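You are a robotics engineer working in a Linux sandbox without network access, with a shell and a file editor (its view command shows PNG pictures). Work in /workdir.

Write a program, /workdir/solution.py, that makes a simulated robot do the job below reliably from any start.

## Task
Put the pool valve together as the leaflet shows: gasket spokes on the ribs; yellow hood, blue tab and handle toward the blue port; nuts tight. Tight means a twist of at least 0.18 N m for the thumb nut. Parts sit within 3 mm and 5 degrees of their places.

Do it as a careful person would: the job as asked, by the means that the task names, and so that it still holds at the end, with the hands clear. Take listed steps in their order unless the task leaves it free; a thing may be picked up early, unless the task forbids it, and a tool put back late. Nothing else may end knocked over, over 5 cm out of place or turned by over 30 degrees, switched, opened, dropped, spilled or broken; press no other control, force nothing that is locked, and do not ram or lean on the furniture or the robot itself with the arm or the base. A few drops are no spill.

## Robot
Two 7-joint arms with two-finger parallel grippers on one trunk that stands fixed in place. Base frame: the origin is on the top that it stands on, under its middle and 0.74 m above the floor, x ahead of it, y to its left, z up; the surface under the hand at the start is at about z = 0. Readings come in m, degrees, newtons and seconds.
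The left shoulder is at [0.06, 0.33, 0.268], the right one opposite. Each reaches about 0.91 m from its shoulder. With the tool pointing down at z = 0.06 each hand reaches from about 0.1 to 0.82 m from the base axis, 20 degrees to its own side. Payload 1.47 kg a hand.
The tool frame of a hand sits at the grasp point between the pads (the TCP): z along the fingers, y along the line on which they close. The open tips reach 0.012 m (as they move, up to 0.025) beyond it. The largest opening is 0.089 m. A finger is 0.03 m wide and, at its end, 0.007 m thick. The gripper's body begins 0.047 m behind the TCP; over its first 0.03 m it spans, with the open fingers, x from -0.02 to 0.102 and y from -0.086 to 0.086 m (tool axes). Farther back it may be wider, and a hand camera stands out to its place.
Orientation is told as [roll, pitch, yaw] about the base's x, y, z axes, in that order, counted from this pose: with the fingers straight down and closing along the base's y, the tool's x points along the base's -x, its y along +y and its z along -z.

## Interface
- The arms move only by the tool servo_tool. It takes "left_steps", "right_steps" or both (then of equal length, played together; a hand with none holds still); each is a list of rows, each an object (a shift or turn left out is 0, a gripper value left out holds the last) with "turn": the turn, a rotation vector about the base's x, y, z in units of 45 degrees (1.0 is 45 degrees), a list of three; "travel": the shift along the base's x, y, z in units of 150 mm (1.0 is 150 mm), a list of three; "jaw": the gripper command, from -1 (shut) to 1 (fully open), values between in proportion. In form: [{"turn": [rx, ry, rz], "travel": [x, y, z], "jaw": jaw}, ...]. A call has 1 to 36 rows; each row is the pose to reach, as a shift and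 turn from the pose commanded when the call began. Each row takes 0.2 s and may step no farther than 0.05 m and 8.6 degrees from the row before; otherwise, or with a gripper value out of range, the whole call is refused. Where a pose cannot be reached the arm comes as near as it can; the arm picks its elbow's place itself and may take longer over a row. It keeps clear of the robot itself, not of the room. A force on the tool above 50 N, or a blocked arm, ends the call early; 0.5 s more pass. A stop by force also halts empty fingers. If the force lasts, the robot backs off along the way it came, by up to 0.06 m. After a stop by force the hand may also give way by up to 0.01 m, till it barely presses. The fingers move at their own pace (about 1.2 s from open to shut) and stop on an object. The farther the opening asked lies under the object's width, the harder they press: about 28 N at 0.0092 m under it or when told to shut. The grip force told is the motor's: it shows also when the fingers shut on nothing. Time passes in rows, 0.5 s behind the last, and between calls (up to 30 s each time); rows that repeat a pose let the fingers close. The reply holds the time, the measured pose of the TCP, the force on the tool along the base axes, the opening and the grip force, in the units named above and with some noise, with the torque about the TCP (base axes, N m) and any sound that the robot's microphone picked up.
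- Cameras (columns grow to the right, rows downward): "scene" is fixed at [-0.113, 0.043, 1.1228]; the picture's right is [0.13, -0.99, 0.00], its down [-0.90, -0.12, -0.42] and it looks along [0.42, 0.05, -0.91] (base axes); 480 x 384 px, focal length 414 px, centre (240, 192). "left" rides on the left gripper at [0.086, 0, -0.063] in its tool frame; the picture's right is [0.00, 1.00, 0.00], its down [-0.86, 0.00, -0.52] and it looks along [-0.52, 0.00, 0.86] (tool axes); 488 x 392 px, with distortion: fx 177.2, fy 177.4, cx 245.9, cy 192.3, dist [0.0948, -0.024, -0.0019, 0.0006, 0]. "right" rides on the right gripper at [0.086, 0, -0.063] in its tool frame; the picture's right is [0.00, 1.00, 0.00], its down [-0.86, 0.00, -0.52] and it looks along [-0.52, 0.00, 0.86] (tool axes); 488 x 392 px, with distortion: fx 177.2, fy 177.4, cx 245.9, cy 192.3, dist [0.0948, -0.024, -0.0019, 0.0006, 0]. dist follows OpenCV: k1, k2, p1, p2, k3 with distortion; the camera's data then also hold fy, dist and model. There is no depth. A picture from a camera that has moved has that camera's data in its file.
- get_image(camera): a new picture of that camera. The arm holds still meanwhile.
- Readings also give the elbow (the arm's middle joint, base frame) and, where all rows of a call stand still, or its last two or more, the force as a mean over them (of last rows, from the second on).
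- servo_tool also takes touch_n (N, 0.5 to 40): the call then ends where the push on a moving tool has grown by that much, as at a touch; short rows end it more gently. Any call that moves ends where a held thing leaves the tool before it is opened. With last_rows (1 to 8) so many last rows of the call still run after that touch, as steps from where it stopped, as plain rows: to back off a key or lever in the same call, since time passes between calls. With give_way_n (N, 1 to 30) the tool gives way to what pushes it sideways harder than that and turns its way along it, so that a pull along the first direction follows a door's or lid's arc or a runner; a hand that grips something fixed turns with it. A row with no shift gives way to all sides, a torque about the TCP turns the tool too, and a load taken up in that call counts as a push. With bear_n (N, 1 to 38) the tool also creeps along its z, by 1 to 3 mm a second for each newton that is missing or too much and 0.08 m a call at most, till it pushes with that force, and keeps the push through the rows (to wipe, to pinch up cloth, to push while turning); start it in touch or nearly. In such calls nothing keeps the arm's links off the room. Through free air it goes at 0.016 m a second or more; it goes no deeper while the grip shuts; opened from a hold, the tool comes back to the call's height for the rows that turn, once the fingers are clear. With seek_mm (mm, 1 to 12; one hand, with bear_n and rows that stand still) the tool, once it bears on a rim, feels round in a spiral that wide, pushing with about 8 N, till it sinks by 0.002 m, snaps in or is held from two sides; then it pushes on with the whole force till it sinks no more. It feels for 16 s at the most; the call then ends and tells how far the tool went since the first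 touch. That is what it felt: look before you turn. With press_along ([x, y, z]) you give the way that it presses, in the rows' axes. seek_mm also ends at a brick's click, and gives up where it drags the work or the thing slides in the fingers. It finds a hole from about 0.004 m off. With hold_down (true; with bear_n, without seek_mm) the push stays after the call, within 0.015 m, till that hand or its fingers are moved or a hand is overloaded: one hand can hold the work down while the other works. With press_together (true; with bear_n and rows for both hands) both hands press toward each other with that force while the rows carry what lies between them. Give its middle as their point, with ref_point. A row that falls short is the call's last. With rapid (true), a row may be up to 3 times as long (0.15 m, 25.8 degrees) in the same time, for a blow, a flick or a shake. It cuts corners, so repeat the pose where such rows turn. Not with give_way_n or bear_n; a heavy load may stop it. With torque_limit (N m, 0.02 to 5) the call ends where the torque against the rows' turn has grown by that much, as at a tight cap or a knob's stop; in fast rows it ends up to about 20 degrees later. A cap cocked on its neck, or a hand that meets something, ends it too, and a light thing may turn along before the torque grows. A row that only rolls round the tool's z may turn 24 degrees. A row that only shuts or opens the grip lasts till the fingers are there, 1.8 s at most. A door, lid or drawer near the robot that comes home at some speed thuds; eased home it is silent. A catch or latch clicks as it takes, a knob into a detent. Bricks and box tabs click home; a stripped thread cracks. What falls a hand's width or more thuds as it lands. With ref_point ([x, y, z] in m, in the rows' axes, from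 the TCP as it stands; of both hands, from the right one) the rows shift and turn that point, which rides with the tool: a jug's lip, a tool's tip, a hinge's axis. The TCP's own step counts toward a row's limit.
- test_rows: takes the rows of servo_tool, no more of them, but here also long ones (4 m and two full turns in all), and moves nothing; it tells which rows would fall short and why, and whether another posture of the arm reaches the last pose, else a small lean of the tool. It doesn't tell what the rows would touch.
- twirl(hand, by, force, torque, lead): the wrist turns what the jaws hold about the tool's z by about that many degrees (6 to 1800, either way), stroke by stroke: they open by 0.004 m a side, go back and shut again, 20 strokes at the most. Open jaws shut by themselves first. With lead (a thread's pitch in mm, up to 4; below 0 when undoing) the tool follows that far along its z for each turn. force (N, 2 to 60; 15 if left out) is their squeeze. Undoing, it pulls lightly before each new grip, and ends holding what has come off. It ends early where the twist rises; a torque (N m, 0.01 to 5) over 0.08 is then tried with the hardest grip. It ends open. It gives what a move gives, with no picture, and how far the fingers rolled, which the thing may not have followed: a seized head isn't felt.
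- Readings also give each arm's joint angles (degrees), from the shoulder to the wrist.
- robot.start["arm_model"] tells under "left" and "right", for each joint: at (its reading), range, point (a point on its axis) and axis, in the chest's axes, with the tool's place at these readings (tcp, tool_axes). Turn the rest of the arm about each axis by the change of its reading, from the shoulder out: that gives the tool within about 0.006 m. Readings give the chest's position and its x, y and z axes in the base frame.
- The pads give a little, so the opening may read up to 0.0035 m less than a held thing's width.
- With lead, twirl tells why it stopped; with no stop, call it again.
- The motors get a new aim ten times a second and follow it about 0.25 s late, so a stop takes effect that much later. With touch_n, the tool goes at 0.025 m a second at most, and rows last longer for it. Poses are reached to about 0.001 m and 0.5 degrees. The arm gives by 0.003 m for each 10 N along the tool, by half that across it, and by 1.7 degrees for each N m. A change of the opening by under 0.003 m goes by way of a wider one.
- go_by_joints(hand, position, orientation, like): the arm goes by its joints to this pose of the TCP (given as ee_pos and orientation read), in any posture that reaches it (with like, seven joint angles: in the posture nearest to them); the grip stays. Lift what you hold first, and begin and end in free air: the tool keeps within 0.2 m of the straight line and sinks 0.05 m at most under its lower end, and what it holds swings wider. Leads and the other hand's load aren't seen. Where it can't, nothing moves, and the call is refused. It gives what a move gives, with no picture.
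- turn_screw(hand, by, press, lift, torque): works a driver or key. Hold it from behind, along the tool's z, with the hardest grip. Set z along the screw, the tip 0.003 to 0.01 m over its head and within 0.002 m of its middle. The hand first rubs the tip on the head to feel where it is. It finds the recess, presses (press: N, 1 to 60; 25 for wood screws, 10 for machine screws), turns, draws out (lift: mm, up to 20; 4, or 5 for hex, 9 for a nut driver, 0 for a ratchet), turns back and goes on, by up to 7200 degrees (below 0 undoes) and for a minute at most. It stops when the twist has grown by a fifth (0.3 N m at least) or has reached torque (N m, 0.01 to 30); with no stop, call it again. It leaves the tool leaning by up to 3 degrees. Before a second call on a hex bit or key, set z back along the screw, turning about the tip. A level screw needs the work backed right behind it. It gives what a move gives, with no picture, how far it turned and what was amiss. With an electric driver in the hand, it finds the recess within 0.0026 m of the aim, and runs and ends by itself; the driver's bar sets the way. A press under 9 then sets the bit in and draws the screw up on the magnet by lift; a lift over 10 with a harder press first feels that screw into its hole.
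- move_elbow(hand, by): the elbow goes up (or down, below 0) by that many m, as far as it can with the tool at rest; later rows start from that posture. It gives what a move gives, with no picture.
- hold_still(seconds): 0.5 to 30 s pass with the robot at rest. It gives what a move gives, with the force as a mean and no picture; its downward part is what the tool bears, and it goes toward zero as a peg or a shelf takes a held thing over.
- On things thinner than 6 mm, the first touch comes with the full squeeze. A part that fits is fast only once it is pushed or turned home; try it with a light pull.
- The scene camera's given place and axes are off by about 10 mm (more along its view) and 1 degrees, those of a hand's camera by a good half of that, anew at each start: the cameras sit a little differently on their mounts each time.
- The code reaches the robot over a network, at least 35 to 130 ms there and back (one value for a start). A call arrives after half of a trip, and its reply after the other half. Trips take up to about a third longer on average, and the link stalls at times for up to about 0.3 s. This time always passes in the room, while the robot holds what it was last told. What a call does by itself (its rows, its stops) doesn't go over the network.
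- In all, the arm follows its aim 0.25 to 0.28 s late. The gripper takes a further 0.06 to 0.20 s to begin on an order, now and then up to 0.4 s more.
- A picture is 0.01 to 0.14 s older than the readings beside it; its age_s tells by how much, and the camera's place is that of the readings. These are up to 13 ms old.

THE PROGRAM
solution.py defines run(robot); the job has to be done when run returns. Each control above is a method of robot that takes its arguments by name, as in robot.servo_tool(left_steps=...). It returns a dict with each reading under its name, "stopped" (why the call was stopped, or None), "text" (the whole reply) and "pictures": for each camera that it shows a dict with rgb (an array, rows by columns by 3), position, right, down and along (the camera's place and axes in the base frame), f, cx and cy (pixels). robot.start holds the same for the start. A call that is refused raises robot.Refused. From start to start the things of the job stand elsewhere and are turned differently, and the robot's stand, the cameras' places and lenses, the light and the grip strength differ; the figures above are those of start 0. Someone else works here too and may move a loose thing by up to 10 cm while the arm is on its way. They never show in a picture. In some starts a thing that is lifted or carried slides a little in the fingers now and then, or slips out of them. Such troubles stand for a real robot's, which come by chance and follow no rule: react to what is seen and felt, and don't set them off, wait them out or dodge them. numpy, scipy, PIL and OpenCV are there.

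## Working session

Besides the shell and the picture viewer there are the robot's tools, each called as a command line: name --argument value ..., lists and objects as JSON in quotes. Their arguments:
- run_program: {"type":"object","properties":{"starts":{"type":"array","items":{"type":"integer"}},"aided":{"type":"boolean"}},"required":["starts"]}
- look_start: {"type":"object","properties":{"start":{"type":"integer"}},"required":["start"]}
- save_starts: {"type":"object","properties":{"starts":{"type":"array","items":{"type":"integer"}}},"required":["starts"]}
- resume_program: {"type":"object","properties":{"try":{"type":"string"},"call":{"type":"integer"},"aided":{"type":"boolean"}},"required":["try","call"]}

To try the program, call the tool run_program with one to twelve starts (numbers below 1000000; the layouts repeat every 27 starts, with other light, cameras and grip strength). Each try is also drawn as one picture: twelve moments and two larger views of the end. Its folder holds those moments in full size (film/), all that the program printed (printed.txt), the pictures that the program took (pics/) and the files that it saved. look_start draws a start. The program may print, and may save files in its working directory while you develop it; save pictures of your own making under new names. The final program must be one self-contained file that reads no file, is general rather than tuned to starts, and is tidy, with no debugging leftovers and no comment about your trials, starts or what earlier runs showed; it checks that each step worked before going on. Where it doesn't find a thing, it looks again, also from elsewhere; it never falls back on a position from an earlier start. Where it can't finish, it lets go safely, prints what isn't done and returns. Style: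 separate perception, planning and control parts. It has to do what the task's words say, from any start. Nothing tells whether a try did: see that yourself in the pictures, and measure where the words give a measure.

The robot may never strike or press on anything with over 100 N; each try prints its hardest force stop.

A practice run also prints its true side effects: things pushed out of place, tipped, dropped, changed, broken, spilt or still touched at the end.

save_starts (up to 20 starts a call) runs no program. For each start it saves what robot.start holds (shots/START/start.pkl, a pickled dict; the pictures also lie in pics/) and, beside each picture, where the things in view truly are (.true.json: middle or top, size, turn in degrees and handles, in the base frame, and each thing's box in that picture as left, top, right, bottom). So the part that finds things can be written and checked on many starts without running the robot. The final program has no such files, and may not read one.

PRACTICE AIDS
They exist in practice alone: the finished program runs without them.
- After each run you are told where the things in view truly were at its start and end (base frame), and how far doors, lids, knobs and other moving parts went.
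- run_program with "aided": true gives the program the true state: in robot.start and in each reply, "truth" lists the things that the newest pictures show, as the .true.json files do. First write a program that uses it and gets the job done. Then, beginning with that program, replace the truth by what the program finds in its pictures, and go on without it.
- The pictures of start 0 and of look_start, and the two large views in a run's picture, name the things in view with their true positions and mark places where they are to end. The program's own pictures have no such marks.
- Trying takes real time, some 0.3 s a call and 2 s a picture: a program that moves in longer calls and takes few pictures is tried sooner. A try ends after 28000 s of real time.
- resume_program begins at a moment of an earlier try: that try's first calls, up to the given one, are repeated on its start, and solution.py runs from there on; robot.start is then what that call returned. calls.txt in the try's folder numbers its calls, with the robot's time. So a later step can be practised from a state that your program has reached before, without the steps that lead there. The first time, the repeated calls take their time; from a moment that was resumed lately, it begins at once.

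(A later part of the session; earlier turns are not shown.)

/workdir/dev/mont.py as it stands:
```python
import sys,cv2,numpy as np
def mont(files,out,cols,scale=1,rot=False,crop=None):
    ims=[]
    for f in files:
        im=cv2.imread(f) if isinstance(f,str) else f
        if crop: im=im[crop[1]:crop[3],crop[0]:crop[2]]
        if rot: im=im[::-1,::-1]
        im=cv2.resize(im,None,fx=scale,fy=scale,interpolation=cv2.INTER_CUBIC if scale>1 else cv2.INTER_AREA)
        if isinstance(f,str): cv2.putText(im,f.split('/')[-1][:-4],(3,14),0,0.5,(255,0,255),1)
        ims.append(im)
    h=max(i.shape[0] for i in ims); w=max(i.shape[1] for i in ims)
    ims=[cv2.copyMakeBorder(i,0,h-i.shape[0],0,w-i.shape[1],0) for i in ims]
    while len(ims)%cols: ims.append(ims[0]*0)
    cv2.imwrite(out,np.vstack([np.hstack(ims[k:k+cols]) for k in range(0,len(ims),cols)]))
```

```bash
cd /workdir; cat src/f_reach.py src/h_arm.py
```

```text
# ======================================================================================
# Planning: where the arms can go, and by which way
# ======================================================================================


def stack(poses):
    return np.array([pose.p for pose in poses]), np.array([pose.R for pose in poses])


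def facing(place, yaw, pitch=0.0):
    """A tool pose with the camera looking toward `yaw`; a positive pitch makes it look more steeply down."""
    return Pose(place, rotation(Z, yaw) @ rotation(Y, pitch) @ DOWN)


def aimed_at(target, distance, yaw, pitch=0.0):
    """The tool pose that has a target in the middle of the picture."""
    tool = facing((0, 0, 0), yaw, pitch)
    return tool.shifted(target - (tool @ CAMERA)(distance * Z))


def drawn_back(tool, by):
    return tool.shifted(-by * tool.R[:, 2])


class Linkage:
    """The joints of one arm."""

    def __init__(self, model, chest):
        self.zero, self.range = np.array(model["at"]), np.array(model["range"])
        self.points, self.axes = chest(model["point"]), unit(np.array(model["axis"]) @ chest.R.T)
        self.tool, self.shoulder = chest @ Pose(model["tcp"], np.array(model["tool_axes"]).T), self.points[0]

    def forward(self, joints):
        """For rows of joint angles the tool's places and axes, and each joint's place and axis."""
        turns = np.radians(joints - self.zero)[..., None] * self.axes
        turns = Rotation.from_rotvec(turns.reshape(-1, 3)).as_matrix().reshape(-1, 7, 3, 3)
        R, p, points, axes = np.tile(np.eye(3), (len(turns), 1, 1)), 0, [], []
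        for i in range(7):
            points.append(R @ self.points[i] + p)
            axes.append(R @ self.axes[i])
            R = R @ turns[:, i]
            p = points[-1] - R @ self.points[i]
        return R @ self.tool.p + p, R @ self.tool.R, np.stack(points, 1), np.stack(axes, 1)

    def solve(self, poses):
        """Joint angles with the elbow up for tool poses, and how many degrees they leave to a limit."""
        p, R = stack(poses)
        out = p - 0.2 * R[:, :, 2] - self.shoulder
        heading = np.degrees(np.arctan2(out[:, 1], out[:, 0]))
        joints = np.tile([0.0, 0, 0, 110, 0, 70, 0], (len(p), 1))
        joints[:, 0] = heading * np.sign(self.axes[0, 2])
        _, near, _, axes = self.forward(joints)
        joints[:, 6] = np.einsum("ni,ni->n", Rotation.from_matrix(R @ near.transpose(0, 2, 1)).as_rotvec(True), axes[:, 6])
        for _ in range(40):
            at, near, points, axes = self.forward(joints)
            error = np.c_[p - at, 0.2 * Rotation.from_matrix(R @ near.transpose(0, 2, 1)).as_rotvec()]
            jacobian = np.concatenate([np.cross(axes, at[:, None] - points), 0.2 * axes], 2)
            upright_elbow = -0.3 * np.radians(joints) * (0, 0, 1, 0, 0.2, 0, 0)
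            rest = error - np.einsum("nji,nj->ni", jacobian, upright_elbow)
            gram = jacobian.transpose(0, 2, 1) @ jacobian + 1e-5 * np.eye(6)
            step = np.degrees(upright_elbow + (jacobian @ np.linalg.solve(gram, rest[..., None]))[..., 0])
            joints = joints + step * 20 / np.maximum(np.abs(step).max(1, keepdims=True), 20)
            joints[:, 6] = wrap(joints[:, 6])
            joints[:, :6] = np.clip(joints[:, :6], *self.range[:6].T)
            if np.abs(step).max() < 0.1:
                break
        room = np.minimum(joints - self.range[:, 0], self.range[:, 1] - joints).min(1)
        return joints, np.where(np.linalg.norm(error, axis=1) < MM, room, -1)

    def posture_gap(self, first, second):
        """How unlike two postures at one tool pose are; above 1 the elbow or the wrist is wound otherwise."""
        elbows = self.forward(np.array([first, second]))[2][:, 3]
        return max(np.linalg.norm(elbows[0] - elbows[1]) / 0.1, np.abs(first - second)[4:].max() / 45)

    def balls(self, joints):
        """Centres and radii of balls that cover the wrist, the forearm and the elbow."""
        points = self.forward(joints)[2]
        elbow, wrist, flange = points[:, 3], points[:, 5], points[:, 6]
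        centres = [flange, (flange + wrist) / 2] + [wrist + share * (elbow - wrist) for share in (0, 0.25, 0.5, 0.75, 1)]
        return np.stack(centres, 1), np.array([45, 62, 55, 55, 55, 60, 70]) * MM

    def clearances(self, joints, obstacles):
        """Per posture the arm's least distance to the table and to the obstacles other than its own base."""
        centres, radii = self.balls(joints)
        foreign = [(shape, pose) for shape, pose in obstacles if np.linalg.norm((pose.p - self.shoulder)[:2]) > 0.01]
        return np.minimum(clearances(centres, radii, foreign), (centres[..., 2] - radii).min(1) - RESTS_TOP)


@lru_cache(maxsize=None)
def hand_balls(gap):
    """Centres in the tool frame and radii of balls that cover the gripper and its camera."""
    inner, tip, balls = gap / 2 / MM, tip_reach(gap) / MM, []
    for s in (-1, 1):
        balls += [(x, s * (inner + y), tip - z, 0) for x in (-15, -7.5, 0, 7.5, 15) for y in (0, 7.5) for z in (0, 8, 20, 34)]
        balls += [(x, s * (inner + 12.5), tip - z, 0) for x in (-9, 0, 9) for z in (9, 24)]
        balls += [(x, s * (inner + 11), tip - 46, 8) for x in (-8, 8)]
        balls += [(0, s * (inner + 19), tip - 53, 10), (0, s * (inner + 26), tip - 61, 10), (0, s * (inner / 2 + 30), -65, 14)]
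    balls += [(0, y, -69, 22) for y in (-30, -15, 0, 15, 30)] + [(0, 0, z, 48) for z in (-110, -145, -180)]
    balls += [(86, 0, -65, 21), (65, 0, -92, 14), (-35, 0, -100, 26)]
    balls = np.array(balls) * MM
    return balls[:, :3], balls[:, 3]


class Cloud:
    """An obstacle made of balls."""

    def __init__(self, centres, radii):
        self.centres, self.radii = centres, radii
        self.corners = np.vstack([centres - radii[:, None], centres + radii[:, None]])

    def distance(self, points):
        return (np.linalg.norm(points[:, None] - self.centres, axis=2) - self.radii).min(1)


def arm_cloud(linkage, joints, tool, gap):
    """The room that a hand and its arm take up."""
    (hand, hand_radii), (arm, arm_radii) = hand_balls(round(gap, 3)), linkage.balls(joints[None])
    return Cloud(np.vstack([tool(hand), arm[0]]), np.r_[hand_radii, arm_radii]), Pose()


def clearances(centres, radii, obstacles, enough=0.04):
    """Per row of balls the least distance to the (shape, pose) obstacles, counted up to `enough`."""
    result = np.full(centres.shape[:2], enough)
    radii = np.broadcast_to(radii, result.shape)
    for shape, pose in obstacles:
        local = pose.inv(centres)
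        box = np.maximum(local - shape.corners.max(0), shape.corners.min(0) - local).max(2)
        near = box - radii < enough
        if near.any():
            distance = np.maximum(shape.distance(local[near]), box[near])
            result[near] = np.minimum(result[near], distance - radii[near])
    return result.min(1)


def carried(poses, points):
    """Tool-frame points at each of the tool poses."""
    p, R = stack(poses)
    return points @ R.transpose(0, 2, 1) + p[:, None]


def hand_clearances(poses, gap, obstacles):
    centres, radii = hand_balls(round(gap, 3))
    return clearances(carried(poses, centres), radii, obstacles)


def hand_heights(poses, gap):
    centres, radii = hand_balls(round(gap, 3))
    return (carried(poses, centres)[..., 2] - radii).min(1)


def strains(linkage, poses, obstacles):
    """Per tool pose a cost that grows toward the arm's limits, and is infinite where the arm cannot be."""
    joints, room = linkage.solve(poses)
    free = linkage.clearances(joints, obstacles)
    cost = ramp(room, 45, 5) + ramp(free, 0.04, 0.01) + 0.5 * ramp(joints[:, 3], 70, 30) + 0.001 * np.abs(joints[:, 6])
    return np.where((room > 5) & (free > 0.01), cost, np.inf)


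def swing(linkage, start, goal, gap, load, obstacles, floor):
    """A way between two tool poses: up, round by the joints as low over the floor as is safe, and down.

    `load` holds tool-frame points of what is carried. Gives the poses on the way and the
    joint angles at the two ends of the swing, or None if there is no safe way.
    """
    centres, radii = hand_balls(round(gap, 3))
    centres, radii = np.vstack([centres, load]), np.r_[radii, np.zeros(len(load))]
    shares, best = np.linspace(0, 1, 25), (-np.inf, None)
    for height in np.arange(min(start.p[2], goal.p[2]), max(start.p[2], goal.p[2], 0.42) + 0.01, 0.02):
        ends = [pose.shifted(Z * max(0, height - pose.p[2])) for pose in (start, goal)]
        joints, room = linkage.solve(ends)
        between = joints[0] + shares[:, None] * (joints[1] - joints[0])
        p, R = linkage.forward(between)[:2]
        p[:, 2] = ends[0].p[2] + shares * (ends[1].p[2] - ends[0].p[2])
        way = [ends[0]] + [Pose(*pose) for pose in zip(p[1:-1], R[1:-1])] + [ends[1]]
        points = carried(way, centres)
        free = np.minimum.reduce([clearances(points, radii, obstacles), linkage.clearances(between, obstacles),
                                  (points[..., 2] - radii).min(1) - floor])
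        from_ends = np.linalg.norm(points - points[[0, -1], None], axis=3).max(2)
        wanted = np.minimum(0.025, (free[[0, -1], None] - 0.002 + 0.1 * from_ends).min(0))
        spare = (free - wanted).min()
        if spare > best[0] and room[1] >= 0 and free[-1] > 0 and (free > np.minimum(wanted, 0.006) - 0.002).all():
            best = spare, (way + [goal], joints)
            if spare >= 0:
                break
    return best[1]

# ======================================================================================
# Control: one arm
# ======================================================================================


class Setback(Exception):
    """A step went wrong in a way that a fresh look and another try may mend."""


def spaced(start, waypoints, speed):
    """Poses for the rows of a move through waypoints, gentle at both ends; speed is in m/s."""
    poses = [start] + list(waypoints)
    costs = [max(np.linalg.norm(b.p - a.p) / (0.2 * speed), np.linalg.norm(turn_between(a.R, b.R)) / 8.2, 1e-6)
             for a, b in zip(poses, poses[1:])]
    marks = np.r_[0, np.cumsum(costs)]
    paces = np.ones(int(np.ceil(marks[-1])) + (marks[-1] > 2))
    paces[[0, -1]] = 0.5
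    times = np.minimum(np.cumsum(paces) / paces.sum() * marks[-1], marks[-1])
    p, R = stack(poses)
    places = np.stack([np.interp(times, marks, axis) for axis in p.T], 1)
    return [Pose(*pose) for pose in zip(places, Slerp(marks, Rotation.from_matrix(R))(times).as_matrix())]


class Arm:
    """One arm with its gripper and camera, its latest readings and what it holds."""

    def __init__(self, robot, side):
        self.robot, self.side, self.camera, self.jaw = robot, side, Camera(), 1.0
        chest = Pose(robot.start["chest position"], np.array(robot.start["chest axes"]).T)
        self.linkage = Linkage(robot.start["arm_model"][side], chest)
        self.outward = np.sign(self.linkage.shoulder[1])
        self.held = self.grip = None
        self.read(robot.start)

    def read(self, reply):
        reading = {name[len(self.side) + 1:]: value for name, value in reply.items() if name.startswith(self.side + "_")}
        self.tool = Pose(reading["ee_pos"], Rotation.from_euler("xyz", reading["orientation"], True).as_matrix() @ DOWN)
        self.gap, self.joints = max(reading["finger_gap"], 0.0), np.array(reading["joint angles"])
        self.force = np.array(reading.get("mean force", reading["contact_force"]))
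        self.torque, self.stopped, self.text = np.array(reading["torque"]), reply["stopped"], reply["text"]
        if self.held:
            self.held.pose = self.tool @ self.grip.tool.inv
            if self.gap < max(0.5 * self.grip.width, self.grip.width - 0.009) or reading["gripper_force"] < 5:
                thing, self.held = self.held, None
                thing.astray = True
                raise Setback(f"the {thing.kind.name} slipped out of the fingers")
        return not self.stopped

    def play(self, poses, **options):
        """Runs rows to these poses, counted from where the tool is; False if something stopped them."""
        origin = self.tool
        while poses:
            turns = np.array([turn_between(origin.R, pose.R) for pose in poses[:36]])
            count = int(np.cumprod(np.linalg.norm(turns, axis=1) < 170).sum())
            rows = [{"travel": ((pose.p - origin.p) / 0.15).tolist(), "turn": (turn / 45).tolist(), "jaw": self.jaw}
                    for pose, turn in zip(poses[:count], turns)]
            if not self.read(self.robot.servo_tool(**{self.side + "_steps": rows}, **options)):
                return False
            origin, poses = poses[count - 1], poses[count:]
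        return True

    def move(self, *waypoints, speed=0.2, **options):
        return self.play(spaced(self.tool, waypoints, speed), **options)

    def roll(self, degrees, place, gap, **options):
        """Sets the fingers, then rolls the upright tool clockwise while it goes to a place; False if stopped."""
        self.aim_fingers(gap)
        rows = [{"travel": (share * (place - self.tool.p) / 0.15).tolist(), "turn": [0, 0, -share * degrees / 45],
                 "jaw": self.jaw} for share in np.linspace(0, 1, int(abs(degrees) / 23) + 2).tolist()]
        return self.read(self.robot.servo_tool(**{self.side + "_steps": rows}, **options))

    def settle(self, pose, within=0.4 * MM):
        """Corrects what is left of the way to a pose."""
        for _ in range(3):
            shift, turn = self.tool.apart(pose)
            if shift > within or turn > 0.35:
                self.move(pose, speed=0.05)
        note("  settled", self.tool.p - pose.p, turn_between(pose.R, self.tool.R))

    def go_by_joints(self, pose, joints):
        angles = Rotation.from_matrix(pose.R @ DOWN).as_euler("xyz", True)
        try:
            return self.read(self.robot.go_by_joints(
                hand=self.side, position=pose.p.tolist(), orientation=angles.tolist(), like=joints.tolist()))
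        except self.robot.Refused:
            return False

    def aim_fingers(self, gap):
        """Sets the opening that the fingers take during the next rows."""
        self.jaw = float(np.clip(2 * gap / FULL_GAP - 1, -1, 1))

    def set_fingers(self, gap):
        self.aim_fingers(gap)
        return self.play([self.tool])

    def clasp(self, thing, grip):
        """Shuts the fingers on a thing, which they centre between them; False if it is not there."""
        self.set_fingers(0.0)
        note("  clasp", thing.kind.name, self.gap, grip.width, self.force)
        if not -4.5 * MM < self.gap - grip.width < 1.8 * MM:
            return False
        holds = thing.pose.inv @ self.tool
        self.held = thing
        self.grip = Grip(holds @ Pose(Y * holds.inv(grip.point)[1]), grip.point, grip.width, grip.opening, 0.0)
        return True

    def let_go(self):
        self.held = None
        self.set_fingers(self.grip.opening)

    def rest(self, seconds=0.5):
        self.read(self.robot.hold_still(seconds=seconds))

    def look(self):
        self.rest()
        return View(self.robot.get_image(camera=self.side)["pictures"][self.side], self.camera, self.tool, self.gap)
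```

```bash
cd /workdir; cat src/g_plan.py
```

```text
# ======================================================================================
# Planning: how to hold each part, and where it goes
# ======================================================================================

HOVER = 0.07
THREAD_LENGTH = 0.0065
STANCES = {"rotor": [rotation(X, 16)], "handle": [ON_SIDE, ON_SIDE.T], "pin": [rotation(X, 100)], "nut": [FLAT, ON_SIDE]}
AROUND = [(np.array([*polar(1, turn), 0]), np.array([*polar(1, turn + 90), 0])) for turn in range(0, 180, 15)]


class Grip:
    """A way to hold a thing: the tool's pose in the thing's frame, and the width between the pads."""

    def __init__(self, tool, point, width, opening, cost):
        self.tool, self.point, self.width, self.opening, self.cost = tool, point, width, opening, cost


def pinches(point, closing, down, width, play, depth, leans=(0,), rise=15.0, cost=0.0):
    """Grips round a point (mm), with the camera on either side and the tool leaning about the closing line.

    The pads' lowest corner passes the point by `depth`; at the point their edge lies at most `rise` higher.
    """
    grips = []
    for y in (closing, -closing):
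        for lean in leans:
            z = rotation(y, lean) @ down
            x, sine, cosine = np.cross(y, z), np.sin(np.radians(abs(lean))), np.cos(np.radians(lean))
            along = min(15.0, rise / max(sine, 1e-6))
            edge = np.add(point, (depth - along * sine) * down) + (15 - along) * np.sign(lean) * x
            place = edge * MM - tip_reach(width * MM) * z
            grips.append(Grip(Pose(place, np.c_[x, y, z]), np.multiply(point, MM), width * MM, (width + play) * MM,
                              cost + abs(lean) / 30))
    return grips


def round_pinches(height, width, play, depth, leans, rise=15.0, cost=0.0):
    return [grip for _, closing in AROUND
            for grip in pinches((0, 0, height), closing, -Z, width, play, depth, leans, rise, cost)]


def slanted_pinches(height, width):
    """Grips that serve a short cylinder both when it stands and when it lies."""
    return [grip for out, closing in AROUND[::6] for side in (-1, 1) for end in (-1, 1)
            for grip in pinches((0, 0, height), closing, unit(side * out + end * Z), width, 14, 0.5, cost=2.0)]


@lru_cache(maxsize=None)
def grips_for(name):
    few, many = (0, -15, 15), (0, -15, 15, -28, 28)
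    if name == "gasket":
        return [grip for turn in range(0, 360, 60) for grip in pinches(
            (*polar(30, turn), 4), np.array([*polar(1, turn + 90), 0]), -Z, 7.1, 7.5, 2.7, few)]
    if name == "rotor":
        return pinches((0, 0, 79), Y, -Z, 7.6, 24, 9, many) + round_pinches(50, 17.8, 20, 14, (0, -20, 20, -40, 40), cost=1.0)
    if name == "washer":
        return round_pinches(3, 34, 16, 1.8, many, rise=1.8)
    if name == "spring":
        return round_pinches(12, 30, 16, 6, many, rise=5) + slanted_pinches(12, 30)
    if name == "cover":
        return round_pinches(26, 52, 22, 13, many)
    if name == "nut":
        return round_pinches(11.5, 25.2, 16, 7, many, rise=5) + slanted_pinches(11.5, 25.2) + [
            grip for _, closing in AROUND[::6] for grip in pinches((0, 0, 11.5), closing, Z, 25.2, 14, 4.3, (-45, 45), 4.3)]
    if name == "handle":
        return [grip for x, cost in ((-4, 0), (32, 0.6)) for grip in pinches((x, 0, 12), Y, -Z, 24.4, 18, 8, many, cost=cost)] + [
            grip for x, z, width, cost in ((33, 12, 21.5, 0), (95, 17, 15.5, 0.6)) for side in (-Y, Y)
            for grip in pinches((x, 0, z), Z, side, width, 18, 8, many, cost=cost)]
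    return [grip for down in (X, Y, -X, -Y) for grip in pinches((0, 0, -16), np.cross(Z, down), down, 16, 8, 3)]


class Seat:
    """Where a part belongs on the valve, and the way along which it gets there from `run` m before.

    The hand brings it to within `short` m of there, and something else does the rest.
    """

    def __init__(self, name, pose, run, way=-Z, short=0.0):
        self.kind, self.pose, self.way, self.back = KINDS[name], pose, way, -way * (run - short)
        self.goals = [pose.shifted(-way * short) @ upright(0, 0, 0, turn) for turn in range(0, 360, self.kind.period or 15)]

    def miss(self, pose):
        """By how many m and degrees a part at this pose is off the seat."""
        local = self.pose.inv @ pose
        twist = abs(wrap(local.yaw, self.kind.period)) if self.kind.period else 0.0
        return np.linalg.norm(local.p), np.hypot(local.tilt, twist)

    def engages(self, pose):
        """Whether a part at this pose is somewhere on its way in."""
        off = pose.p - self.goals[0].p
        return np.linalg.norm(np.cross(off, self.way)) < 0.008 and (self.back - off) @ self.way < 0


def seats_on(body):
    """The leaflet's steps in their order; x of the body points to its blue port."""
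    def at(height, place=(0, 0)):
        return body @ Pose(np.array([place[0], place[1], height]) * MM)

    return [Seat("gasket", at(50), 0.044), Seat("rotor", at(60), 0.036), Seat("washer", at(78.3), 0.079, short=0.002),
            Seat("spring", at(84.3), 0.073), Seat("cover", at(85), 0.071),
            *[Seat("nut", at(93, stud), 0.02, short=THREAD_LENGTH) for stud in STUDS], Seat("handle", at(127), 0.03),
            Seat("pin", at(139.4, (0, -12.2)) @ Pose(R=rotation(X, -90)), 0.038, way=body.R @ Y)]


class Planner:
    """Rates one arm's poses among the obstacles; a cost is infinite where something cannot be done."""

    def __init__(self, linkage, obstacles, table):
        self.linkage, self.obstacles, self.table = linkage, obstacles, table

    def costs(self, tools, gap, backs, least=0.8 * MM):
        """Per tool pose the cost of being there and of backing away from it by its vector."""
        tools, backs = np.array(tools), np.broadcast_to(backs, (len(tools), 3))
        line = [[tool.shifted(share * back) for tool, back in zip(tools, backs)] for share in (0, 0.2, 0.5, 1)]
        free = np.min([hand_clearances(poses, gap, self.obstacles) for poses in line], axis=0)
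        lean = np.array([180 - tool.tilt for tool in tools])
        costs = np.where((free > least) & (hand_heights(tools, gap) > 0.5 * MM) & (lean < 65),
                         ramp(free, least + 0.007, least) + lean / 40, np.inf)
        fine = np.flatnonzero(np.isfinite(costs))
        if len(fine):
            ends = [poses[i] for poses in (line[0], line[-1]) for i in fine]
            costs[fine] += strains(self.linkage, ends, self.obstacles).reshape(2, -1).max(0)
        return costs

    def pick_costs(self, thing, grips):
        costs = np.array([grip.cost for grip in grips])
        for opening in {grip.opening for grip in grips}:
            group = [i for i, grip in enumerate(grips) if grip.opening == opening]
            tools = [thing.pose @ grips[i].tool for i in group]
            costs[group] += self.costs(tools, opening, [-HOVER * tool.R[:, 2] for tool in tools])
            points = carried(tools, hand_balls(round(opening, 3))[0])
            near_rest = ramp(self.table.from_rests(points), 0.012, 0.002) * (points[..., 2] < RESTS_TOP)
            costs[group] += near_rest.sum(1) / 8
            p, R = stack(tools)
            for miss in thing.misses:
                alike = ramp(np.abs(R[:, :, 1] @ miss.R[:, 1]), 0.75, 1) * ramp(R[:, :, 2] @ miss.R[:, 2], 0.9, 1)
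                costs[group] += 1.5 * alike * ramp(np.linalg.norm(p - miss.p, axis=1), 0.025, 0.005)
        return costs

    def best_placing(self, grip, goals, back):
        """The cost and the best of the goals for a thing that is held with this grip."""
        costs = self.costs([goal @ grip.tool for goal in goals], grip.opening, back)
        return costs.min(), goals[costs.argmin()]

    def free_spots(self, kind, near, count=3):
        """Places on the bare table where a thing may be set down, roomy ones near a point first."""
        spots = table_grid(WORK_AREA, 0.03).reshape(-1, 3)
        reach = np.linalg.norm((spots - self.linkage.shoulder)[:, :2], axis=1)
        spots = spots[(reach > 0.25) & (reach < 0.55) & (self.table.inside(spots) > 0.12) & (spots[:, 0] > 0.15)]
        room = np.minimum(self.table.from_clutter(spots), clearances(spots[:, None] + 0.005 * Z, 0.0, self.obstacles, 0.2))
        room -= kind.shape.radius
        order = np.argsort(np.linalg.norm(spots - near, axis=1) + ramp(room, 0.06, 0.0))
        return spots[order][room[order] > 0.005][:count]

    def best_look(self, poses, gap=FULL_GAP):
        """The first of the poses that is easy to reach, else the easiest, else None."""
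        costs = self.costs(poses, gap, 0.02 * Z, least=0.012) - [(180 - pose.tilt) / 40 for pose in poses]
        return poses[(np.maximum(costs, 0.6) + 0.01 * np.arange(len(poses))).argmin()] if np.isfinite(costs.min()) else None


def grips_agree(first, second):
    """Whether two hands can hold a thing at once with these grips, and each can come and go."""
    if angle_between(first.tool.R[:, 2], second.tool.R[:, 2]) < 70:
        return False
    for staying, moving in ((first, second), (second, first)):
        centres, radii = hand_balls(round(staying.width + 0.006, 3))
        line = [drawn_back(moving.tool, by) for by in (0, 0.015, 0.04)]
        if hand_clearances(line, moving.opening, [(Cloud(centres, radii), staying.tool)]).min() < 0.005:
            return False
    return True


def best_meeting(giver, taker, given, taken, thing):
    """The cost and the pose of a thing at which two hands, leaning evenly, can both hold it."""
    level = Rotation.align_vectors([-Z], [unit(given.R[:, 2] + taken.R[:, 2])])[0].as_matrix()
    across, apart = level @ (taken.R[:, 2] - given.R[:, 2]), giver.linkage.shoulder - taker.linkage.shoulder
    square_on = np.degrees(np.arctan2(apart[1], apart[0]) - np.arctan2(across[1], across[0]))
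    poses = [Pose((x, y, z), rotation(Z, square_on + turn) @ level) for x in (0.3, 0.38, 0.46) for y in (-0.12, 0, 0.12)
             for z in (0.13, 0.21) for turn in (0, -25, 25)]
    costs = np.array([np.linalg.norm(pose.p - thing.middle) + 4 * pose.p[2] for pose in poses])
    for planner, holds in ((giver, given), (taker, taken)):
        tools = [pose @ holds for pose in poses]
        costs += planner.costs(tools, 0.045, [-HOVER * tool.R[:, 2] for tool in tools], least=0.025)
    costs[clearances(carried(poses, thing.kind.shape.corners), 0.0, giver.obstacles) < 0.02] = np.inf
    return costs.min(), poses[costs.argmin()]


class Leg:
    """Where a held thing goes next: onto its seat, into the other hand with the grip `taken`, or onto the table."""

    def __init__(self, cost, goal=None, seat=None, taken=None):
        self.cost, self.goal, self.seat, self.taken = cost, goal, seat, taken


def cheapest(legs):
    return min(legs, key=lambda leg: leg.cost, default=Leg(np.inf))


class Routes:
    """The ways for a thing to go, best first: straight to its seat, through the other hand, or by the table.

    `planners` has a planner for each of the two hands. Without a seat the thing is only put aside,
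    and one whose hold is in doubt goes by the table if it can.
    """

    def __init__(self, planners, thing, seat):
        self.planners, self.thing, self.seat = planners, thing, seat
        self.grips = grips_for(thing.kind.name)
        onward = [self.to_seat, self.to_other_hand] if seat else []
        aside = [partial(self.to_table, stance) for stance in STANCES.get(thing.kind.name, [FLAT])]
        self.ways = aside + onward if thing.doubts > 1 else onward + aside

    def to_seat(self, hand, grip):
        return Leg(*self.planners[hand].best_placing(grip, self.seat.goals, self.seat.back), seat=self.seat)

    def to_other_hand(self, hand, grip):
        other = next(other for other in self.planners if other is not hand)
        offers = sorted(((taken.cost + self.to_seat(other, taken).cost, taken) for taken in self.grips
                         if grips_agree(grip, taken)), key=lambda offer: offer[0])
        legs = []
        for onward, taken in offers[:3]:
            cost, meeting = best_meeting(self.planners[hand], self.planners[other], grip.tool, taken.tool, self.thing)
            legs.append(Leg(cost + onward, meeting, taken=taken))
        return cheapest(legs)

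    def to_table(self, stance, hand, grip):
        kind, planner = self.thing.kind, self.planners[hand]
        spins = [stance @ rotation(Z, spin) for spin in range(0, 360, 360 if kind.period else 90)]
        spin = min(spins, key=lambda R: (R @ grip.tool.R)[2, 2])
        rests = [resting(kind.shape, rotation(Z, yaw) @ spin) for yaw in range(0, 360, 30)]
        goals = [rest.shifted(spot) for spot in planner.free_spots(kind, self.thing.middle) for rest in rests]
        if not goals:
            return Leg(np.inf)
        drop = max(0.0, MM - hand_heights([goals[0] @ grip.tool], grip.opening)[0])
        cost, goal = planner.best_placing(grip, [goal.shifted(drop * Z) for goal in goals], HOVER * Z)
        return Leg(cost + drop / 0.005 if drop < 0.008 else np.inf, goal)

    def next_leg(self, hand, grip):
        """The best leg for a thing that is in hand, or None."""
        legs = (way(hand, grip) for way in self.ways)
        return next((leg for leg in legs if np.isfinite(leg.cost)), None)

    def best_pick(self, surcharges):
        """The hand and the grip with which the best way begins, or None."""
        picks = sorted(((cost + surcharges[hand], hand, grip) for hand, planner in self.planners.items()
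                        for cost, grip in zip(planner.pick_costs(self.thing, self.grips), self.grips)
                        if np.isfinite(cost)), key=lambda pick: pick[0])
        for way in self.ways:
            least, best = np.inf, None
            for cost, hand, grip in picks[:80]:
                if cost + 0.3 < least and (best is None or way != self.to_other_hand or cost < picks[0][0] + 0.7):
                    total = cost + way(hand, grip).cost
                    if total < least:
                        least, best = total, (hand, grip)
            if best:
                note("choose", self.thing.kind.name, self.thing.pose, getattr(way, "__name__", "table"), least, best[0].side, self.thing.pose @ best[1].tool)
                return best
        return None
```

```bash
cd /workdir; cat src/i_workplace.py
```

```text
# ======================================================================================
# Control: both arms, and looking about
# ======================================================================================


class Unfinished(Exception):
    """The job cannot go on."""


class Workplace:
    """Moves the arms among the things, and keeps the scene up to date."""

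    def __init__(self, robot):
        self.robot = robot
        self.arms = [Arm(robot, side) for side in ("left", "right")]
        self.scene = Scene([arm.linkage.shoulder for arm in self.arms])

    def other(self, arm):
        return self.arms[arm is self.arms[0]]

    def station(self, arm, heading, radius, height=0.3):
        """A pose on a circle round the arm's base, looking back toward it."""
        heading *= arm.outward
        return facing((*(arm.linkage.shoulder[:2] + polar(radius, heading)), height), heading + 180, 5)

    def parking(self, arm):
        poses = [self.station(arm, heading, 0.25) for heading in range(60, -31, -15)]
        return next((pose for pose in poses if self.scene.table.inside((pose @ CAMERA).p) > 0.1), poses[-1])

    def planner(self, arm, *without):
        """A planner for one arm, with the other one parked."""
        other = self.other(arm)
        parked = self.parking(other)
        cloud = arm_cloud(other.linkage, other.linkage.solve([parked])[0][0], parked, FULL_GAP)
        return Planner(arm.linkage, self.scene.solids(*without) + self.scene.walls() + [cloud], self.scene.table)

    def routes(self, thing, seat):
        return Routes({arm: self.planner(arm, thing) for arm in self.arms}, thing, seat)

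    def travel(self, arm, goal, alone=True):
        """Swings a hand to a pose in free air; if it is to work alone, the other arm parks first."""
        other = self.other(arm)
        if alone and other.tool.apart(self.parking(other))[0] > 0.03:
            self.travel(other, self.parking(other), alone=False)
        obstacles = self.scene.solids(arm.held) + self.scene.walls() + [
            arm_cloud(other.linkage, other.joints, other.tool, other.gap)]
        load = arm.grip.tool.inv(arm.held.kind.shape.corners[::3]) if arm.held else np.zeros((0, 3))
        gap = arm.gap if arm.held else max(arm.gap, (arm.jaw + 1) / 2 * FULL_GAP)
        plan = swing(arm.linkage, arm.tool, goal, gap, load, obstacles, RESTS_TOP)
        if plan is None or goal.tilt < 110 or hand_clearances([goal], gap, obstacles)[0] < 0:
            raise Setback(f"the {arm.side} arm has no clear way")
        way, joints = plan
        if arm.linkage.posture_gap(arm.joints, joints[0]) > 1 and not arm.held:
            arm.move(way[0])
            if arm.go_by_joints(way[-2].shifted(Z * max(0, 0.25 - way[-2].p[2])), joints[1]):
                way = way[-2:]
        arm.move(*way, speed=0.24)
        note("travel", arm.side, goal, np.round(arm.tool.apart(goal), 4), arm.joints.round(), joints[1].round(), arm.stopped)
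        shift, turn = arm.tool.apart(goal)
        if shift > 0.008 or turn > 4:
            raise Setback(f"the {arm.side} arm did not get to its pose")

    def look_from(self, arm, poses, alone=True):
        """A list with the view from the easiest of some poses; empty if the arm gets to none."""
        pose = self.planner(arm).best_look(poses)
        if pose is None:
            return []
        arm.aim_fingers(FULL_GAP)
        try:
            self.travel(arm, pose, alone)
        except Setback:
            return []
        return [arm.look()]

    def sweep(self):
        """Views of the whole table; each hand goes outward only as far as it has seen the table reach."""
        views = []
        for arm in sorted(self.arms, key=lambda arm: arm.outward * arm.tool.p[1]):
            own = [View(self.robot.start["pictures"][arm.side], arm.camera, arm.tool, arm.gap)]
            for heading in (-30, 5, 40):
                pose = self.station(arm, heading, 0.4)
                if heading < 0 or self.scene.table.inside((pose @ CAMERA).p) > 0.12:
                    self.travel(arm, pose, alone=False)
                    own.append(arm.look())
                    arm.camera.find_mount(own)
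                    arm.camera.learn_tint(own)
                    self.scene.table = Table(views + own, self.scene.solids())
            views += own
            self.travel(arm, self.parking(arm), alone=False)
        return views

    def circle(self, arm, centre):
        """Near views of a place from four sides."""
        out = centre - arm.linkage.shoulder
        heading, views = np.degrees(np.arctan2(out[1], out[0])) + 180, []
        for turn, pitch in ((135, 0), (45, -15), (-45, 10), (-135, 25))[::int(arm.outward)]:
            views += self.look_from(arm, [aimed_at(centre, 0.19, heading + turn * share, tip)
                                          for share in (1, 1.15) for tip in (pitch, 15, 30)])
        return views

    def look_over(self, place, distance):
        """Views of a place from two sides, by the nearer arm if it can get there."""
        for arm in sorted(self.arms, key=lambda arm: np.linalg.norm(place - arm.linkage.shoulder)):
            out = place - arm.linkage.shoulder
            heading, views = np.degrees(np.arctan2(out[1], out[0])) + 180, []
            for side in (-1, 1):
                views += self.look_from(arm, [aimed_at(place, distance, heading + side * turn, pitch)
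                                              for pitch in (10, -10, 25) for turn in (60, 30, 100)])
            if views:
                return views
        return []

    def find(self, name, near=()):
        """Looks for a missing thing round the places `near`, then round the valve, then all over the table."""
        scene, kind, best = self.scene, KINDS[name], (FAINT, None)
        low, high = scene.table.span
        spread = [np.array([x, y, 0.0]) for x in (0.45, 0.2) for y in np.linspace(low + 0.2, high - 0.2, 5)]
        known = [*near, *(body.pose.p for body in scene.all("body"))]
        for place in known + sorted(spread, key=lambda place: np.linalg.norm(place - (known + spread)[0])):
            views = self.look_over(np.array([*place[:2], 0.06 * scene.over_valve(place)]), 0.26)
            rating, pose = max(scene.sightings(views, kind, place), key=lambda sighting: sighting[0], default=(0, None))
            note("find", name, place, rating, pose)
            if rating > 0.7 * FAINT:
                thing = Thing(kind, pose)
                closer = self.look_over(thing.middle, 0.16 + kind.shape.radius / 2) if rating < kind.sure else []
                if closer:
                    rating = scene.track(thing, *closer) * scene.trust(kind, thing.pose)
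                best = max(best, (rating, thing), key=lambda sighting: sighting[0])
            if best[0] > kind.sure:
                break
        if best[1] is None:
            raise Unfinished(f"the {name} is nowhere to be seen")
        scene.things.append(best[1])

    def survey(self):
        """Finds the valve body, sets the cameras right by it, and finds the parts."""
        scene, views = self.scene, self.sweep()
        scene.take_stock(views, ("leaflet", "body"))
        for name in scene.missing(("leaflet", "body")):
            self.find(name)
        centre = scene.one("body").pose((0, 0, 0.07))
        close = [view for arm in self.arms[::-1] for view in self.circle(arm, centre)]
        note("calibrated", scene.calibrate(close), scene.one("body").pose)
        views += close
        scene.refit(scene.one("leaflet"), views)
        scene.table = Table(views, scene.solids())
        scene.take_stock(views)

    def close_in(self, arm, thing, grip):
        """Looks at a thing from two sides over its grip; False if it turns out to lie otherwise than supposed."""
        planned, ratings = thing.pose @ grip.tool, []
        over = drawn_back(planned, HOVER)
        j7 = arm.linkage.solve([over])[0][0, 6]
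        sides = [over @ upright(0, 0, -0.01, -turn * np.sign(j7 + 1e-6)) for turn in (80, 55, -80, -55)
                 if abs(abs(j7) - turn) < 165]
        for last in (False, True):
            if last:
                arm.aim_fingers(FULL_GAP)
                self.travel(arm, drawn_back(thing.pose @ grip.tool, HOVER))
            views = [arm.look()] if last else self.look_from(arm, sides)
            ratings += [self.scene.track(thing, *views)] if views else []
            shift, turn = planned.apart(thing.pose @ grip.tool)
            if shift > 0.012 or turn > 12:
                return False
        if ratings[-1] < FAINT:
            thing.astray = True
            raise Setback(f"the {thing.kind.name} is not where it was seen")
        return np.isfinite(self.planner(arm, thing).pick_costs(thing, [grip])[0])

    def regard(self, arm, *helpers):
        """Corrects by a look how the held thing sits in the fingers, where it may have slid or swung.

        Gives the share of its edges that were found.
        """
        thing, axes = arm.held, arm.tool.R
        finder = self.scene.finder([looker.look() for looker in (arm, *helpers)], thing)
        shape, pivot = thing.kind.shape, thing.pose(arm.grip.point)
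        pose, support = fit(shape, thing.pose, finder.views, stiffness((0.5, 0.3, 2, 0.7, 2, 0.7), axes), finder.screens, THOROUGH)
        guesses = [thing.pose.shifted(-slide * MM * Z).turned(rotation(axes[:, 1], swing), pivot)
                   for slide, swing in ((0, 0), (5, 0), (10, 0), (2, -10), (2, 10))]
        slid, firmer = max((fit(shape, guess, finder.views, stiffness((4, 0.3, 4, 1, 8, 1), axes), finder.screens, THOROUGH)
                            for guess in guesses), key=lambda result: result[1])
        note("  regard", thing.kind.name, pose, support, (pose.p - thing.pose.p) @ axes * 1e3, turn_between(thing.pose.R, pose.R) @ axes)
        note("   loose", thing.kind.name, slid, firmer, (slid.p - thing.pose.p) @ axes * 1e3, turn_between(thing.pose.R, slid.R) @ axes)
        thing.pose = slid if firmer > 1.2 * support else pose
        arm.grip.tool = thing.pose.inv @ arm.tool
        return max(support, firmer)

    def inspect(self, arm, thing, seat):
        """Whether a part sits on its seat; where the first look leaves doubt, a second one decides."""
        arm.set_fingers(FULL_GAP)
        views = [arm.look()]
        for most_shift, most_turn in ((0.003, 2.5), (0.004, 4.0)):
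            rating, pose = self.scene.finder(views, thing).sight(thing.kind, thing.pose, stiffness((2, 2, 3, 2, 2, 5)), THOROUGH)
            shift, turn = seat.miss(pose)
            note("INSPECT", thing.kind.name, rating, pose, shift * 1e3, turn)
            if rating > FAINT and shift < most_shift and turn < most_turn:
                return True
            if len(views) < 2:
                views += self.look_from(arm, [facing((*seat.pose.p[:2], 0.2), arm.tool.yaw + 180 + turn)
                                              for turn in (90, -90, 60, -60, 130, -130)])
        thing.pose = thing.kind.canonical(pose)
        return False
```

```bash
cd /workdir; cat src/j_job.py; ls dev runs; cat dev/eng.py dev/show.sh
```

```text
# ======================================================================================
# Control: the job
# ======================================================================================

THREAD_PITCH = 0.001
NUT_TORQUE = 0.28
HEADROOM = 0.025
VALVE_TOP = 0.155
MOST_TURNS = 10


class Fitter:
    """Takes the parts one by one and fits them to the valve."""

    def __init__(self, robot):
        self.robot, self.place = robot, Workplace(robot)
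        self.scene, self.arms, self.shaken = self.place.scene, self.place.arms, False
        self.to_do = ["find the valve and its parts"]

    def grasp(self, arm, thing, grip):
        """Brings the fingers in from over a grip, and shuts them."""
        goal, thing.views = thing.pose @ grip.tool, []
        if arm.tool.apart(drawn_back(goal, HOVER))[0] > 0.025:
            raise Setback(f"the {thing.kind.name} is not in front of the fingers")
        arm.aim_fingers(grip.opening)
        arm.move(drawn_back(goal, HOVER - 0.01), speed=0.01)
        if arm.move(drawn_back(goal, 0.012), touch_n=4):
            arm.settle(drawn_back(goal, 0.012), 0.6 * MM)
            arm.move(goal, touch_n=4)
        note("  at grip", (arm.tool.p - goal.p) * 1e3, arm.stopped)
        if arm.tool.apart(goal)[0] > 2.5 * MM or not arm.clasp(thing, grip):
            thing.misses.append(goal)
            arm.set_fingers(max(grip.opening, arm.gap + 0.004))
            arm.move(drawn_back(arm.tool, HOVER), speed=0.08)
            raise Setback(f"the fingers missed the {thing.kind.name}")

    def fetch(self, seat):
        """Takes up the part for a seat, or first what lies on top of it; gives the arm that holds it."""
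        name = seat.kind.name
        if not self.scene.loose(name):
            self.place.find(name)
        part = min(self.scene.loose(name), key=lambda thing: np.linalg.norm(thing.middle - seat.pose.p))
        thing = (self.scene.riders(part) + [part])[0]
        for _ in range(4):
            routes = self.place.routes(thing, seat if thing is part else None)
            pick = routes.best_pick({arm: np.linalg.norm(thing.middle - arm.tool.p) / 2 for arm in self.arms})
            if pick is None:
                thing.astray = True
                raise Setback(f"there is no way to take the {thing.kind.name} as it seems to lie")
            if self.place.close_in(pick[0], thing, pick[1]):
                self.grasp(pick[0], thing, pick[1])
                return pick[0]
        raise Setback(f"the {thing.kind.name} could not be made out well enough")

    def lift(self, arm, seat):
        """Takes the held thing clear of what it lay on, or back out of its seat."""
        thing = arm.held
        if seat and seat.engages(thing.pose):
            out = ((seat.goals[0].p + seat.back - thing.pose.p) @ seat.way) * seat.way
            arm.move(arm.tool.shifted(out), touch_n=15)
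        clear = (VALVE_TOP if self.scene.over_valve(thing.middle) else RESTS_TOP) + HEADROOM
        rise = clear - thing.corners[:, 2].min()
        if rise > 0.005:
            arm.move(arm.tool.shifted(Z * min(0.01, rise / 2)), arm.tool.shifted(rise * Z), speed=0.08)

    def withdraw(self, arm, height):
        arm.move(arm.tool.shifted(Z * max(0.03, height - arm.tool.p[2])), speed=0.1)

    def hand_over(self, giver, leg):
        thing, taker = giver.held, self.place.other(giver)
        self.place.travel(giver, leg.goal @ giver.grip.tool)
        self.place.regard(giver)
        taker.aim_fingers(FULL_GAP)
        self.place.travel(taker, drawn_back(thing.pose @ leg.taken.tool, HOVER), alone=False)
        self.place.regard(giver, taker)
        self.grasp(taker, thing, leg.taken)
        giver.let_go()
        giver.move(drawn_back(giver.tool, HOVER), speed=0.1)

    def set_down(self, arm, goal):
        self.place.travel(arm, goal.shifted((RESTS_TOP + HEADROOM) * Z) @ arm.grip.tool)
        self.place.regard(arm)
        arm.move(goal @ arm.grip.tool, touch_n=4)
        thing = arm.held
        arm.let_go()
        thing.pose, thing.doubts = thing.kind.canonical(thing.pose), min(thing.doubts, 1)
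        self.withdraw(arm, 0.12)

    def line_up(self, arm, seat, goal):
        """Brings the held part to the start of its way in."""
        start = goal.shifted(seat.back)
        self.place.travel(arm, start.shifted(HEADROOM * Z) @ arm.grip.tool)
        if self.place.regard(arm) < 0.27 and not arm.held.doubts:
            arm.held.doubts = 2
            raise Setback(f"the {seat.kind.name} is not held as planned")
        arm.move(start @ arm.grip.tool, speed=0.05)
        arm.settle(start @ arm.grip.tool)

    def insert(self, arm, seat, goal):
        """Pushes the held part home; where it catches, looks whether it slid and feels for the way."""
        along = seat.way.tolist()

        def left():
            note("  insert", (arm.held.pose.p - goal.p) * 1e3, turn_between(goal.R, arm.held.pose.R), arm.force, arm.stopped)
            return (goal.p - arm.held.pose.p) @ seat.way

        def look():
            self.place.regard(arm)

        def seek():
            arm.play([arm.tool], bear_n=8, seek_mm=4, press_along=along)

        def twist():
            widest = 90 * MM / seat.kind.shape.radius * 2
            turns = widest * np.sin(np.linspace(0, 2 * np.pi, 25))
            arm.play([arm.tool.turned(rotation(seat.way, turn), arm.held.pose.p) for turn in turns], bear_n=5, press_along=along)

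        arm.move(goal.shifted(seat.way * 0.002) @ arm.grip.tool, touch_n=5)
        for remedy in (look, seek, twist, seek) if seat.kind.period == 360 else (look, seek):
            if left() < 2.5 * MM:
                return
            remedy()
            if left() >= 2.5 * MM:
                arm.move(arm.tool.shifted(seat.way * (left() + 0.002)), touch_n=5)
        if left() >= 2.5 * MM:
            arm.held.doubts += 1
            raise Setback(f"the {seat.kind.name} did not go in")

    def tighten(self, seat, run_down):
        """Screws a nut tight, in long strokes at first if it has its whole thread to go; gives the arm."""
        place = seat.pose((0, 0, 0.03))
        tools = [facing(place, yaw) for yaw in range(0, 360, 30)]
        costs = {arm: self.place.planner(arm, *self.scene.all("nut")).costs(tools, 0.04, HOVER * Z) for arm in self.arms}
        arm = min(self.arms, key=lambda arm: costs[arm].min() + np.linalg.norm(place - arm.tool.p))
        tool = tools[costs[arm].argmin()]
        arm.aim_fingers(0.04)
        self.place.travel(arm, drawn_back(tool, 0.04))
        if not arm.move(tool, touch_n=4):
            raise Setback("the fingers met something beside a nut")
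        arm.settle(tool)
        for _ in range(7 if run_down else 0):
            arm.roll(-165 - arm.joints[6], place + THREAD_PITCH / 2 * Z, 0.033)
            if not arm.roll(340, place - THREAD_PITCH / 2 * Z, 0.0215, torque_limit=0.1):
                break
            note("  stroke", arm.tool, arm.gap, arm.force, arm.joints.round())
        for _ in range(4):
            reply = self.robot.twirl(hand=arm.side, by=900, force=15, torque=NUT_TORQUE, lead=THREAD_PITCH / MM)
            arm.read(reply)
            arm.aim_fingers(arm.gap)
            note("  twirl", arm.tool, reply["fingers rolled"], reply["strokes"], arm.stopped)
            if "torque asked" in (arm.stopped or ""):
                self.withdraw(arm, 0.17)
                return arm
        raise Setback("a nut did not become tight")

    def advance(self, seat):
        """Does the next thing toward filling a seat; True once the part sits there."""
        arm = next((arm for arm in self.arms if arm.held), None) or self.fetch(seat)
        thing = arm.held
        own_seat = seat if thing.kind is seat.kind else None
        self.lift(arm, own_seat)
        leg = self.place.routes(thing, own_seat).next_leg(arm, arm.grip)
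        if leg is None:
            raise Unfinished(f"the {thing.kind.name} cannot be brought to its place")
        if leg.taken:
            self.hand_over(arm, leg)
        elif not leg.seat:
            self.set_down(arm, leg.goal)
        else:
            self.line_up(arm, seat, leg.goal)
            self.insert(arm, seat, leg.goal)
            arm.let_go()
            self.withdraw(arm, 0.17 if seat.kind.name == "nut" else 0.195)
            if seat.kind.name == "nut":
                arm = self.tighten(seat, run_down=True)
            thing.pose = Pose(seat.pose.p, leg.goal.R)
            if not self.place.inspect(arm, thing, seat):
                raise Setback(f"the {seat.kind.name} does not sit right")
            thing.placed = True
        return thing.placed

    def recover(self):
        """After a setback: frees the empty hands, and looks for what has gone astray."""
        for arm in self.arms:
            if not arm.held and arm.tool.p[2] < 0.18:
                arm.set_fingers(min(arm.gap + 0.01, FULL_GAP))
                self.withdraw(arm, 0.2)
        for thing in [thing for thing in self.scene.things if thing.astray]:
            self.scene.forget(thing)
            self.place.find(thing.kind.name, [thing.middle])

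    def persist(self, step, *arguments):
        """Repeats a step until it succeeds, recovering from its setbacks."""
        for _ in range(MOST_TURNS):
            try:
                if self.shaken:
                    self.recover()
                    self.shaken = False
                if step(*arguments):
                    return
            except Setback as setback:
                print(f"Setback: {setback}.")
                note("SETBACK", setback)
                self.shaken = True
        raise Unfinished("too many setbacks")

    def fit_part(self, seat):
        self.persist(self.advance, seat)

    def assemble(self):
        self.place.survey()
        seats = seats_on(self.scene.one("body").pose)
        nuts = [seat for seat in seats if seat.kind.name == "nut"]
        self.to_do = [f"fit the {seat.kind.name}" for seat in seats]
        for seat in seats:
            self.fit_part(seat)
            if seat is nuts[-1]:
                for nut in nuts[:-1]:
                    self.persist(self.tighten, nut, False)
            del self.to_do[0]

    def leave(self):
        """Puts down what a hand still holds, and takes both hands clear."""
        for arm in self.arms:
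            try:
                if arm.held:
                    self.lift(arm, None)
                    leg = self.place.routes(arm.held, None).next_leg(arm, arm.grip)
                    if leg:
                        self.set_down(arm, leg.goal)
                    else:
                        arm.move(arm.tool.shifted(-Z * arm.held.corners[:, 2].min()), touch_n=4)
                        arm.let_go()
                if arm.tool.p[2] < 0.28:
                    self.withdraw(arm, 0.3)
            except Setback as setback:
                print(f"Setback: {setback}.")


def run(robot):
    fitter = Fitter(robot)
    try:
        fitter.assemble()
        print("The valve is assembled.")
    except (Unfinished, Setback, robot.Refused) as reason:
        print(f"Stopped: {reason}. Not done: {', '.join(fitter.to_do)}.")
    fitter.leave()
dev:
bodies.json
build.py
devtail.py
ed.py
eng.py
kin.py
m2.pkl
mont.py
old
replay.py
show.sh
t1.py
t10.py
t11.py
t12.py
t13.py
t14.py
t2.py
t3.py
t4.py
t5.py
t6.py
t7.py
t8.py
t9.py
x1.py
xlib.py

runs:
003_start0
004_start0
005_start16
006_start12
007_start22
008_start10
008_start11
008_start18
008_start5
009_start0
010_start0
011_start0
012_start0
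013_start0
014_start0
import glob,json,sys,time,pickle
sys.path.append('/workdir/dev')
for _f in sorted(glob.glob('/workdir/src/[a-z]_*.py')): exec(compile(open(_f).read(),_f,'exec'))
from mont import mont
np.set_printoptions(suppress=True,linewidth=200,precision=2)
def tp(r,s): return Pose(r[s+'_ee_pos'],Rotation.from_euler('xyz',r[s+'_orientation'],degrees=True).as_matrix()@np.diag([-1,1,-1]))
def ps(p): return '(%.1f %.1f %.1f y%.1f t%.1f)'%(*(p.p*1e3),p.yaw,p.tilt)
def overlay(v,items,scale=5,pad=12,box=None,gamma=0.8,rot=True,screens=(),dot=14):
    T=[Trace(s,p,v,screens,2) for s,p in items]; px=np.vstack([t.pixels for t in T]+[np.zeros((0,2))])
    if box is None:
        if not len(px): return np.zeros((50,50,3),np.uint8)
        box=[*np.maximum(px.min(0)-pad,0).astype(int),*np.minimum(px.max(0)+pad,v.size).astype(int)]
    im=(255*(v.image[box[1]:box[3],box[0]:box[2],::-1]/255)**gamma).astype(np.uint8)
    if scale>50: scale=scale/max(im.shape)
    im=cv2.resize(im,None,fx=scale,fy=scale,interpolation=cv2.INTER_CUBIC)
    for p in px:
        q=((p-box[:2]+0.5)*scale-0.5); cv2.circle(im,tuple((q*16).astype(int)),dot,(0,255,0),-1,cv2.LINE_AA,4)
    return im[::-1,::-1].copy() if rot else im
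FULL=[0,0,488,392]
NAMES={'spoked gasket':'gasket','valve rotor':'rotor','thrust washer':'washer','valve spring':'spring','valve cover':'cover','thumb nut':'nut','valve handle':'handle','handle pin':'pin','leaflet':'leaflet'}
def truth(n):
    T={}
    for f in glob.glob(f'/workdir/shots/{n}/pics/*.true.json'):
        for t in json.load(open(f))['things']: T[t['name'],tuple(t['centre'])]=t
    return list(T.values())
def note(*a):
    def f(a):
        if isinstance(a,Pose): return ps(a)
        if isinstance(a,(float,np.floating)): return '%.4g'%a
        if isinstance(a,np.ndarray): return np.array2string(a,precision=4 if np.abs(a).max(initial=0)<1 else 2,suppress_small=True,max_line_width=300)
        return str(a)
    if LOUD[0]: print(*[f(x) for x in a],flush=True)
LOUD=[True]
def load(run):
    f=open(glob.glob(f'/workdir/runs/{run}*/log.pkl')[0],'rb'); L=[]
    while True:
        try: L.append(pickle.load(f))
        except EOFError: return L
def all_truth(n):
    T={}
    for m in (n%27,n%27+27):
        for t in truth(m): T.setdefault((t['name'],tuple(np.round(t['centre'],2))),t)
    return list(T.values())
def compare(scene,n):
    T=all_truth(n); out=[]
    for th in scene.things:
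        c=[t for t in T if NAMES.get(t['name'])==th.kind.name]
        if c:
            t=min(c,key=lambda t:np.linalg.norm(t['centre']-th.middle)); out.append('%s %.0f/%.0f'%(th.kind.name[:4],1e3*np.linalg.norm(t['centre']-th.middle),th.pose.tilt-t['tilt']))
    return ' '.join(out)+' MISSING '+str(scene.missing())
def state(run,call):
    """A Fitter with the saved state, its arms as after that call, and the log."""
    L=load(run); S=pickle.load(open(glob.glob(f'/workdir/runs/{run}*/state_{call}.pkl')[0],'rb'))
    class R: start=dict(L[0][2],arm_model=S['model'])
    F=Fitter(R); sc=F.scene
    for n,p,Rm,placed in S['things']:
        t=Thing(KINDS[n],Pose(p,Rm)); t.placed=placed; sc.things.append(t)
    sc.table=Table.__new__(Table); vars(sc.table).update(S['table'])
    for a,(p,Rm,tint) in zip(F.place.arms,S['cams']): a.camera.mount,a.camera.table_tint=Pose(p,Rm),tint
    return F,L
def view_at(F,L,n,first=0):
    nm,kw,r=L[n-first]; a=F.place.arms[kw['camera']=='right']; a.read(L[n-first-1][2])
    v=View(r['pictures'][a.side],a.camera,a.tool,a.gap); v.truth=r.get('truth'); return v
#!/bin/bash
# show.sh RUN [from-pattern] : the notes, shortened
f=$(ls -d /workdir/runs/$1*/ | tail -1)notes.txt
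sed -n "/${2:-STEP}/,\$p" $f | grep -v "picture\|stock\| call .*changed by as much" | sed -E 's/stopped in row [0-9]+ \([a-z]+ hand\): //; s/the force on the tool changed by as much as was asked/TOUCH/; s/; the commanded pose.*(got|one)//; s/ +/ /g; s/\[ /[/g; s/ None//' | grep -v "${3:-zzzz}" | cut -c1-${W:-230}
```

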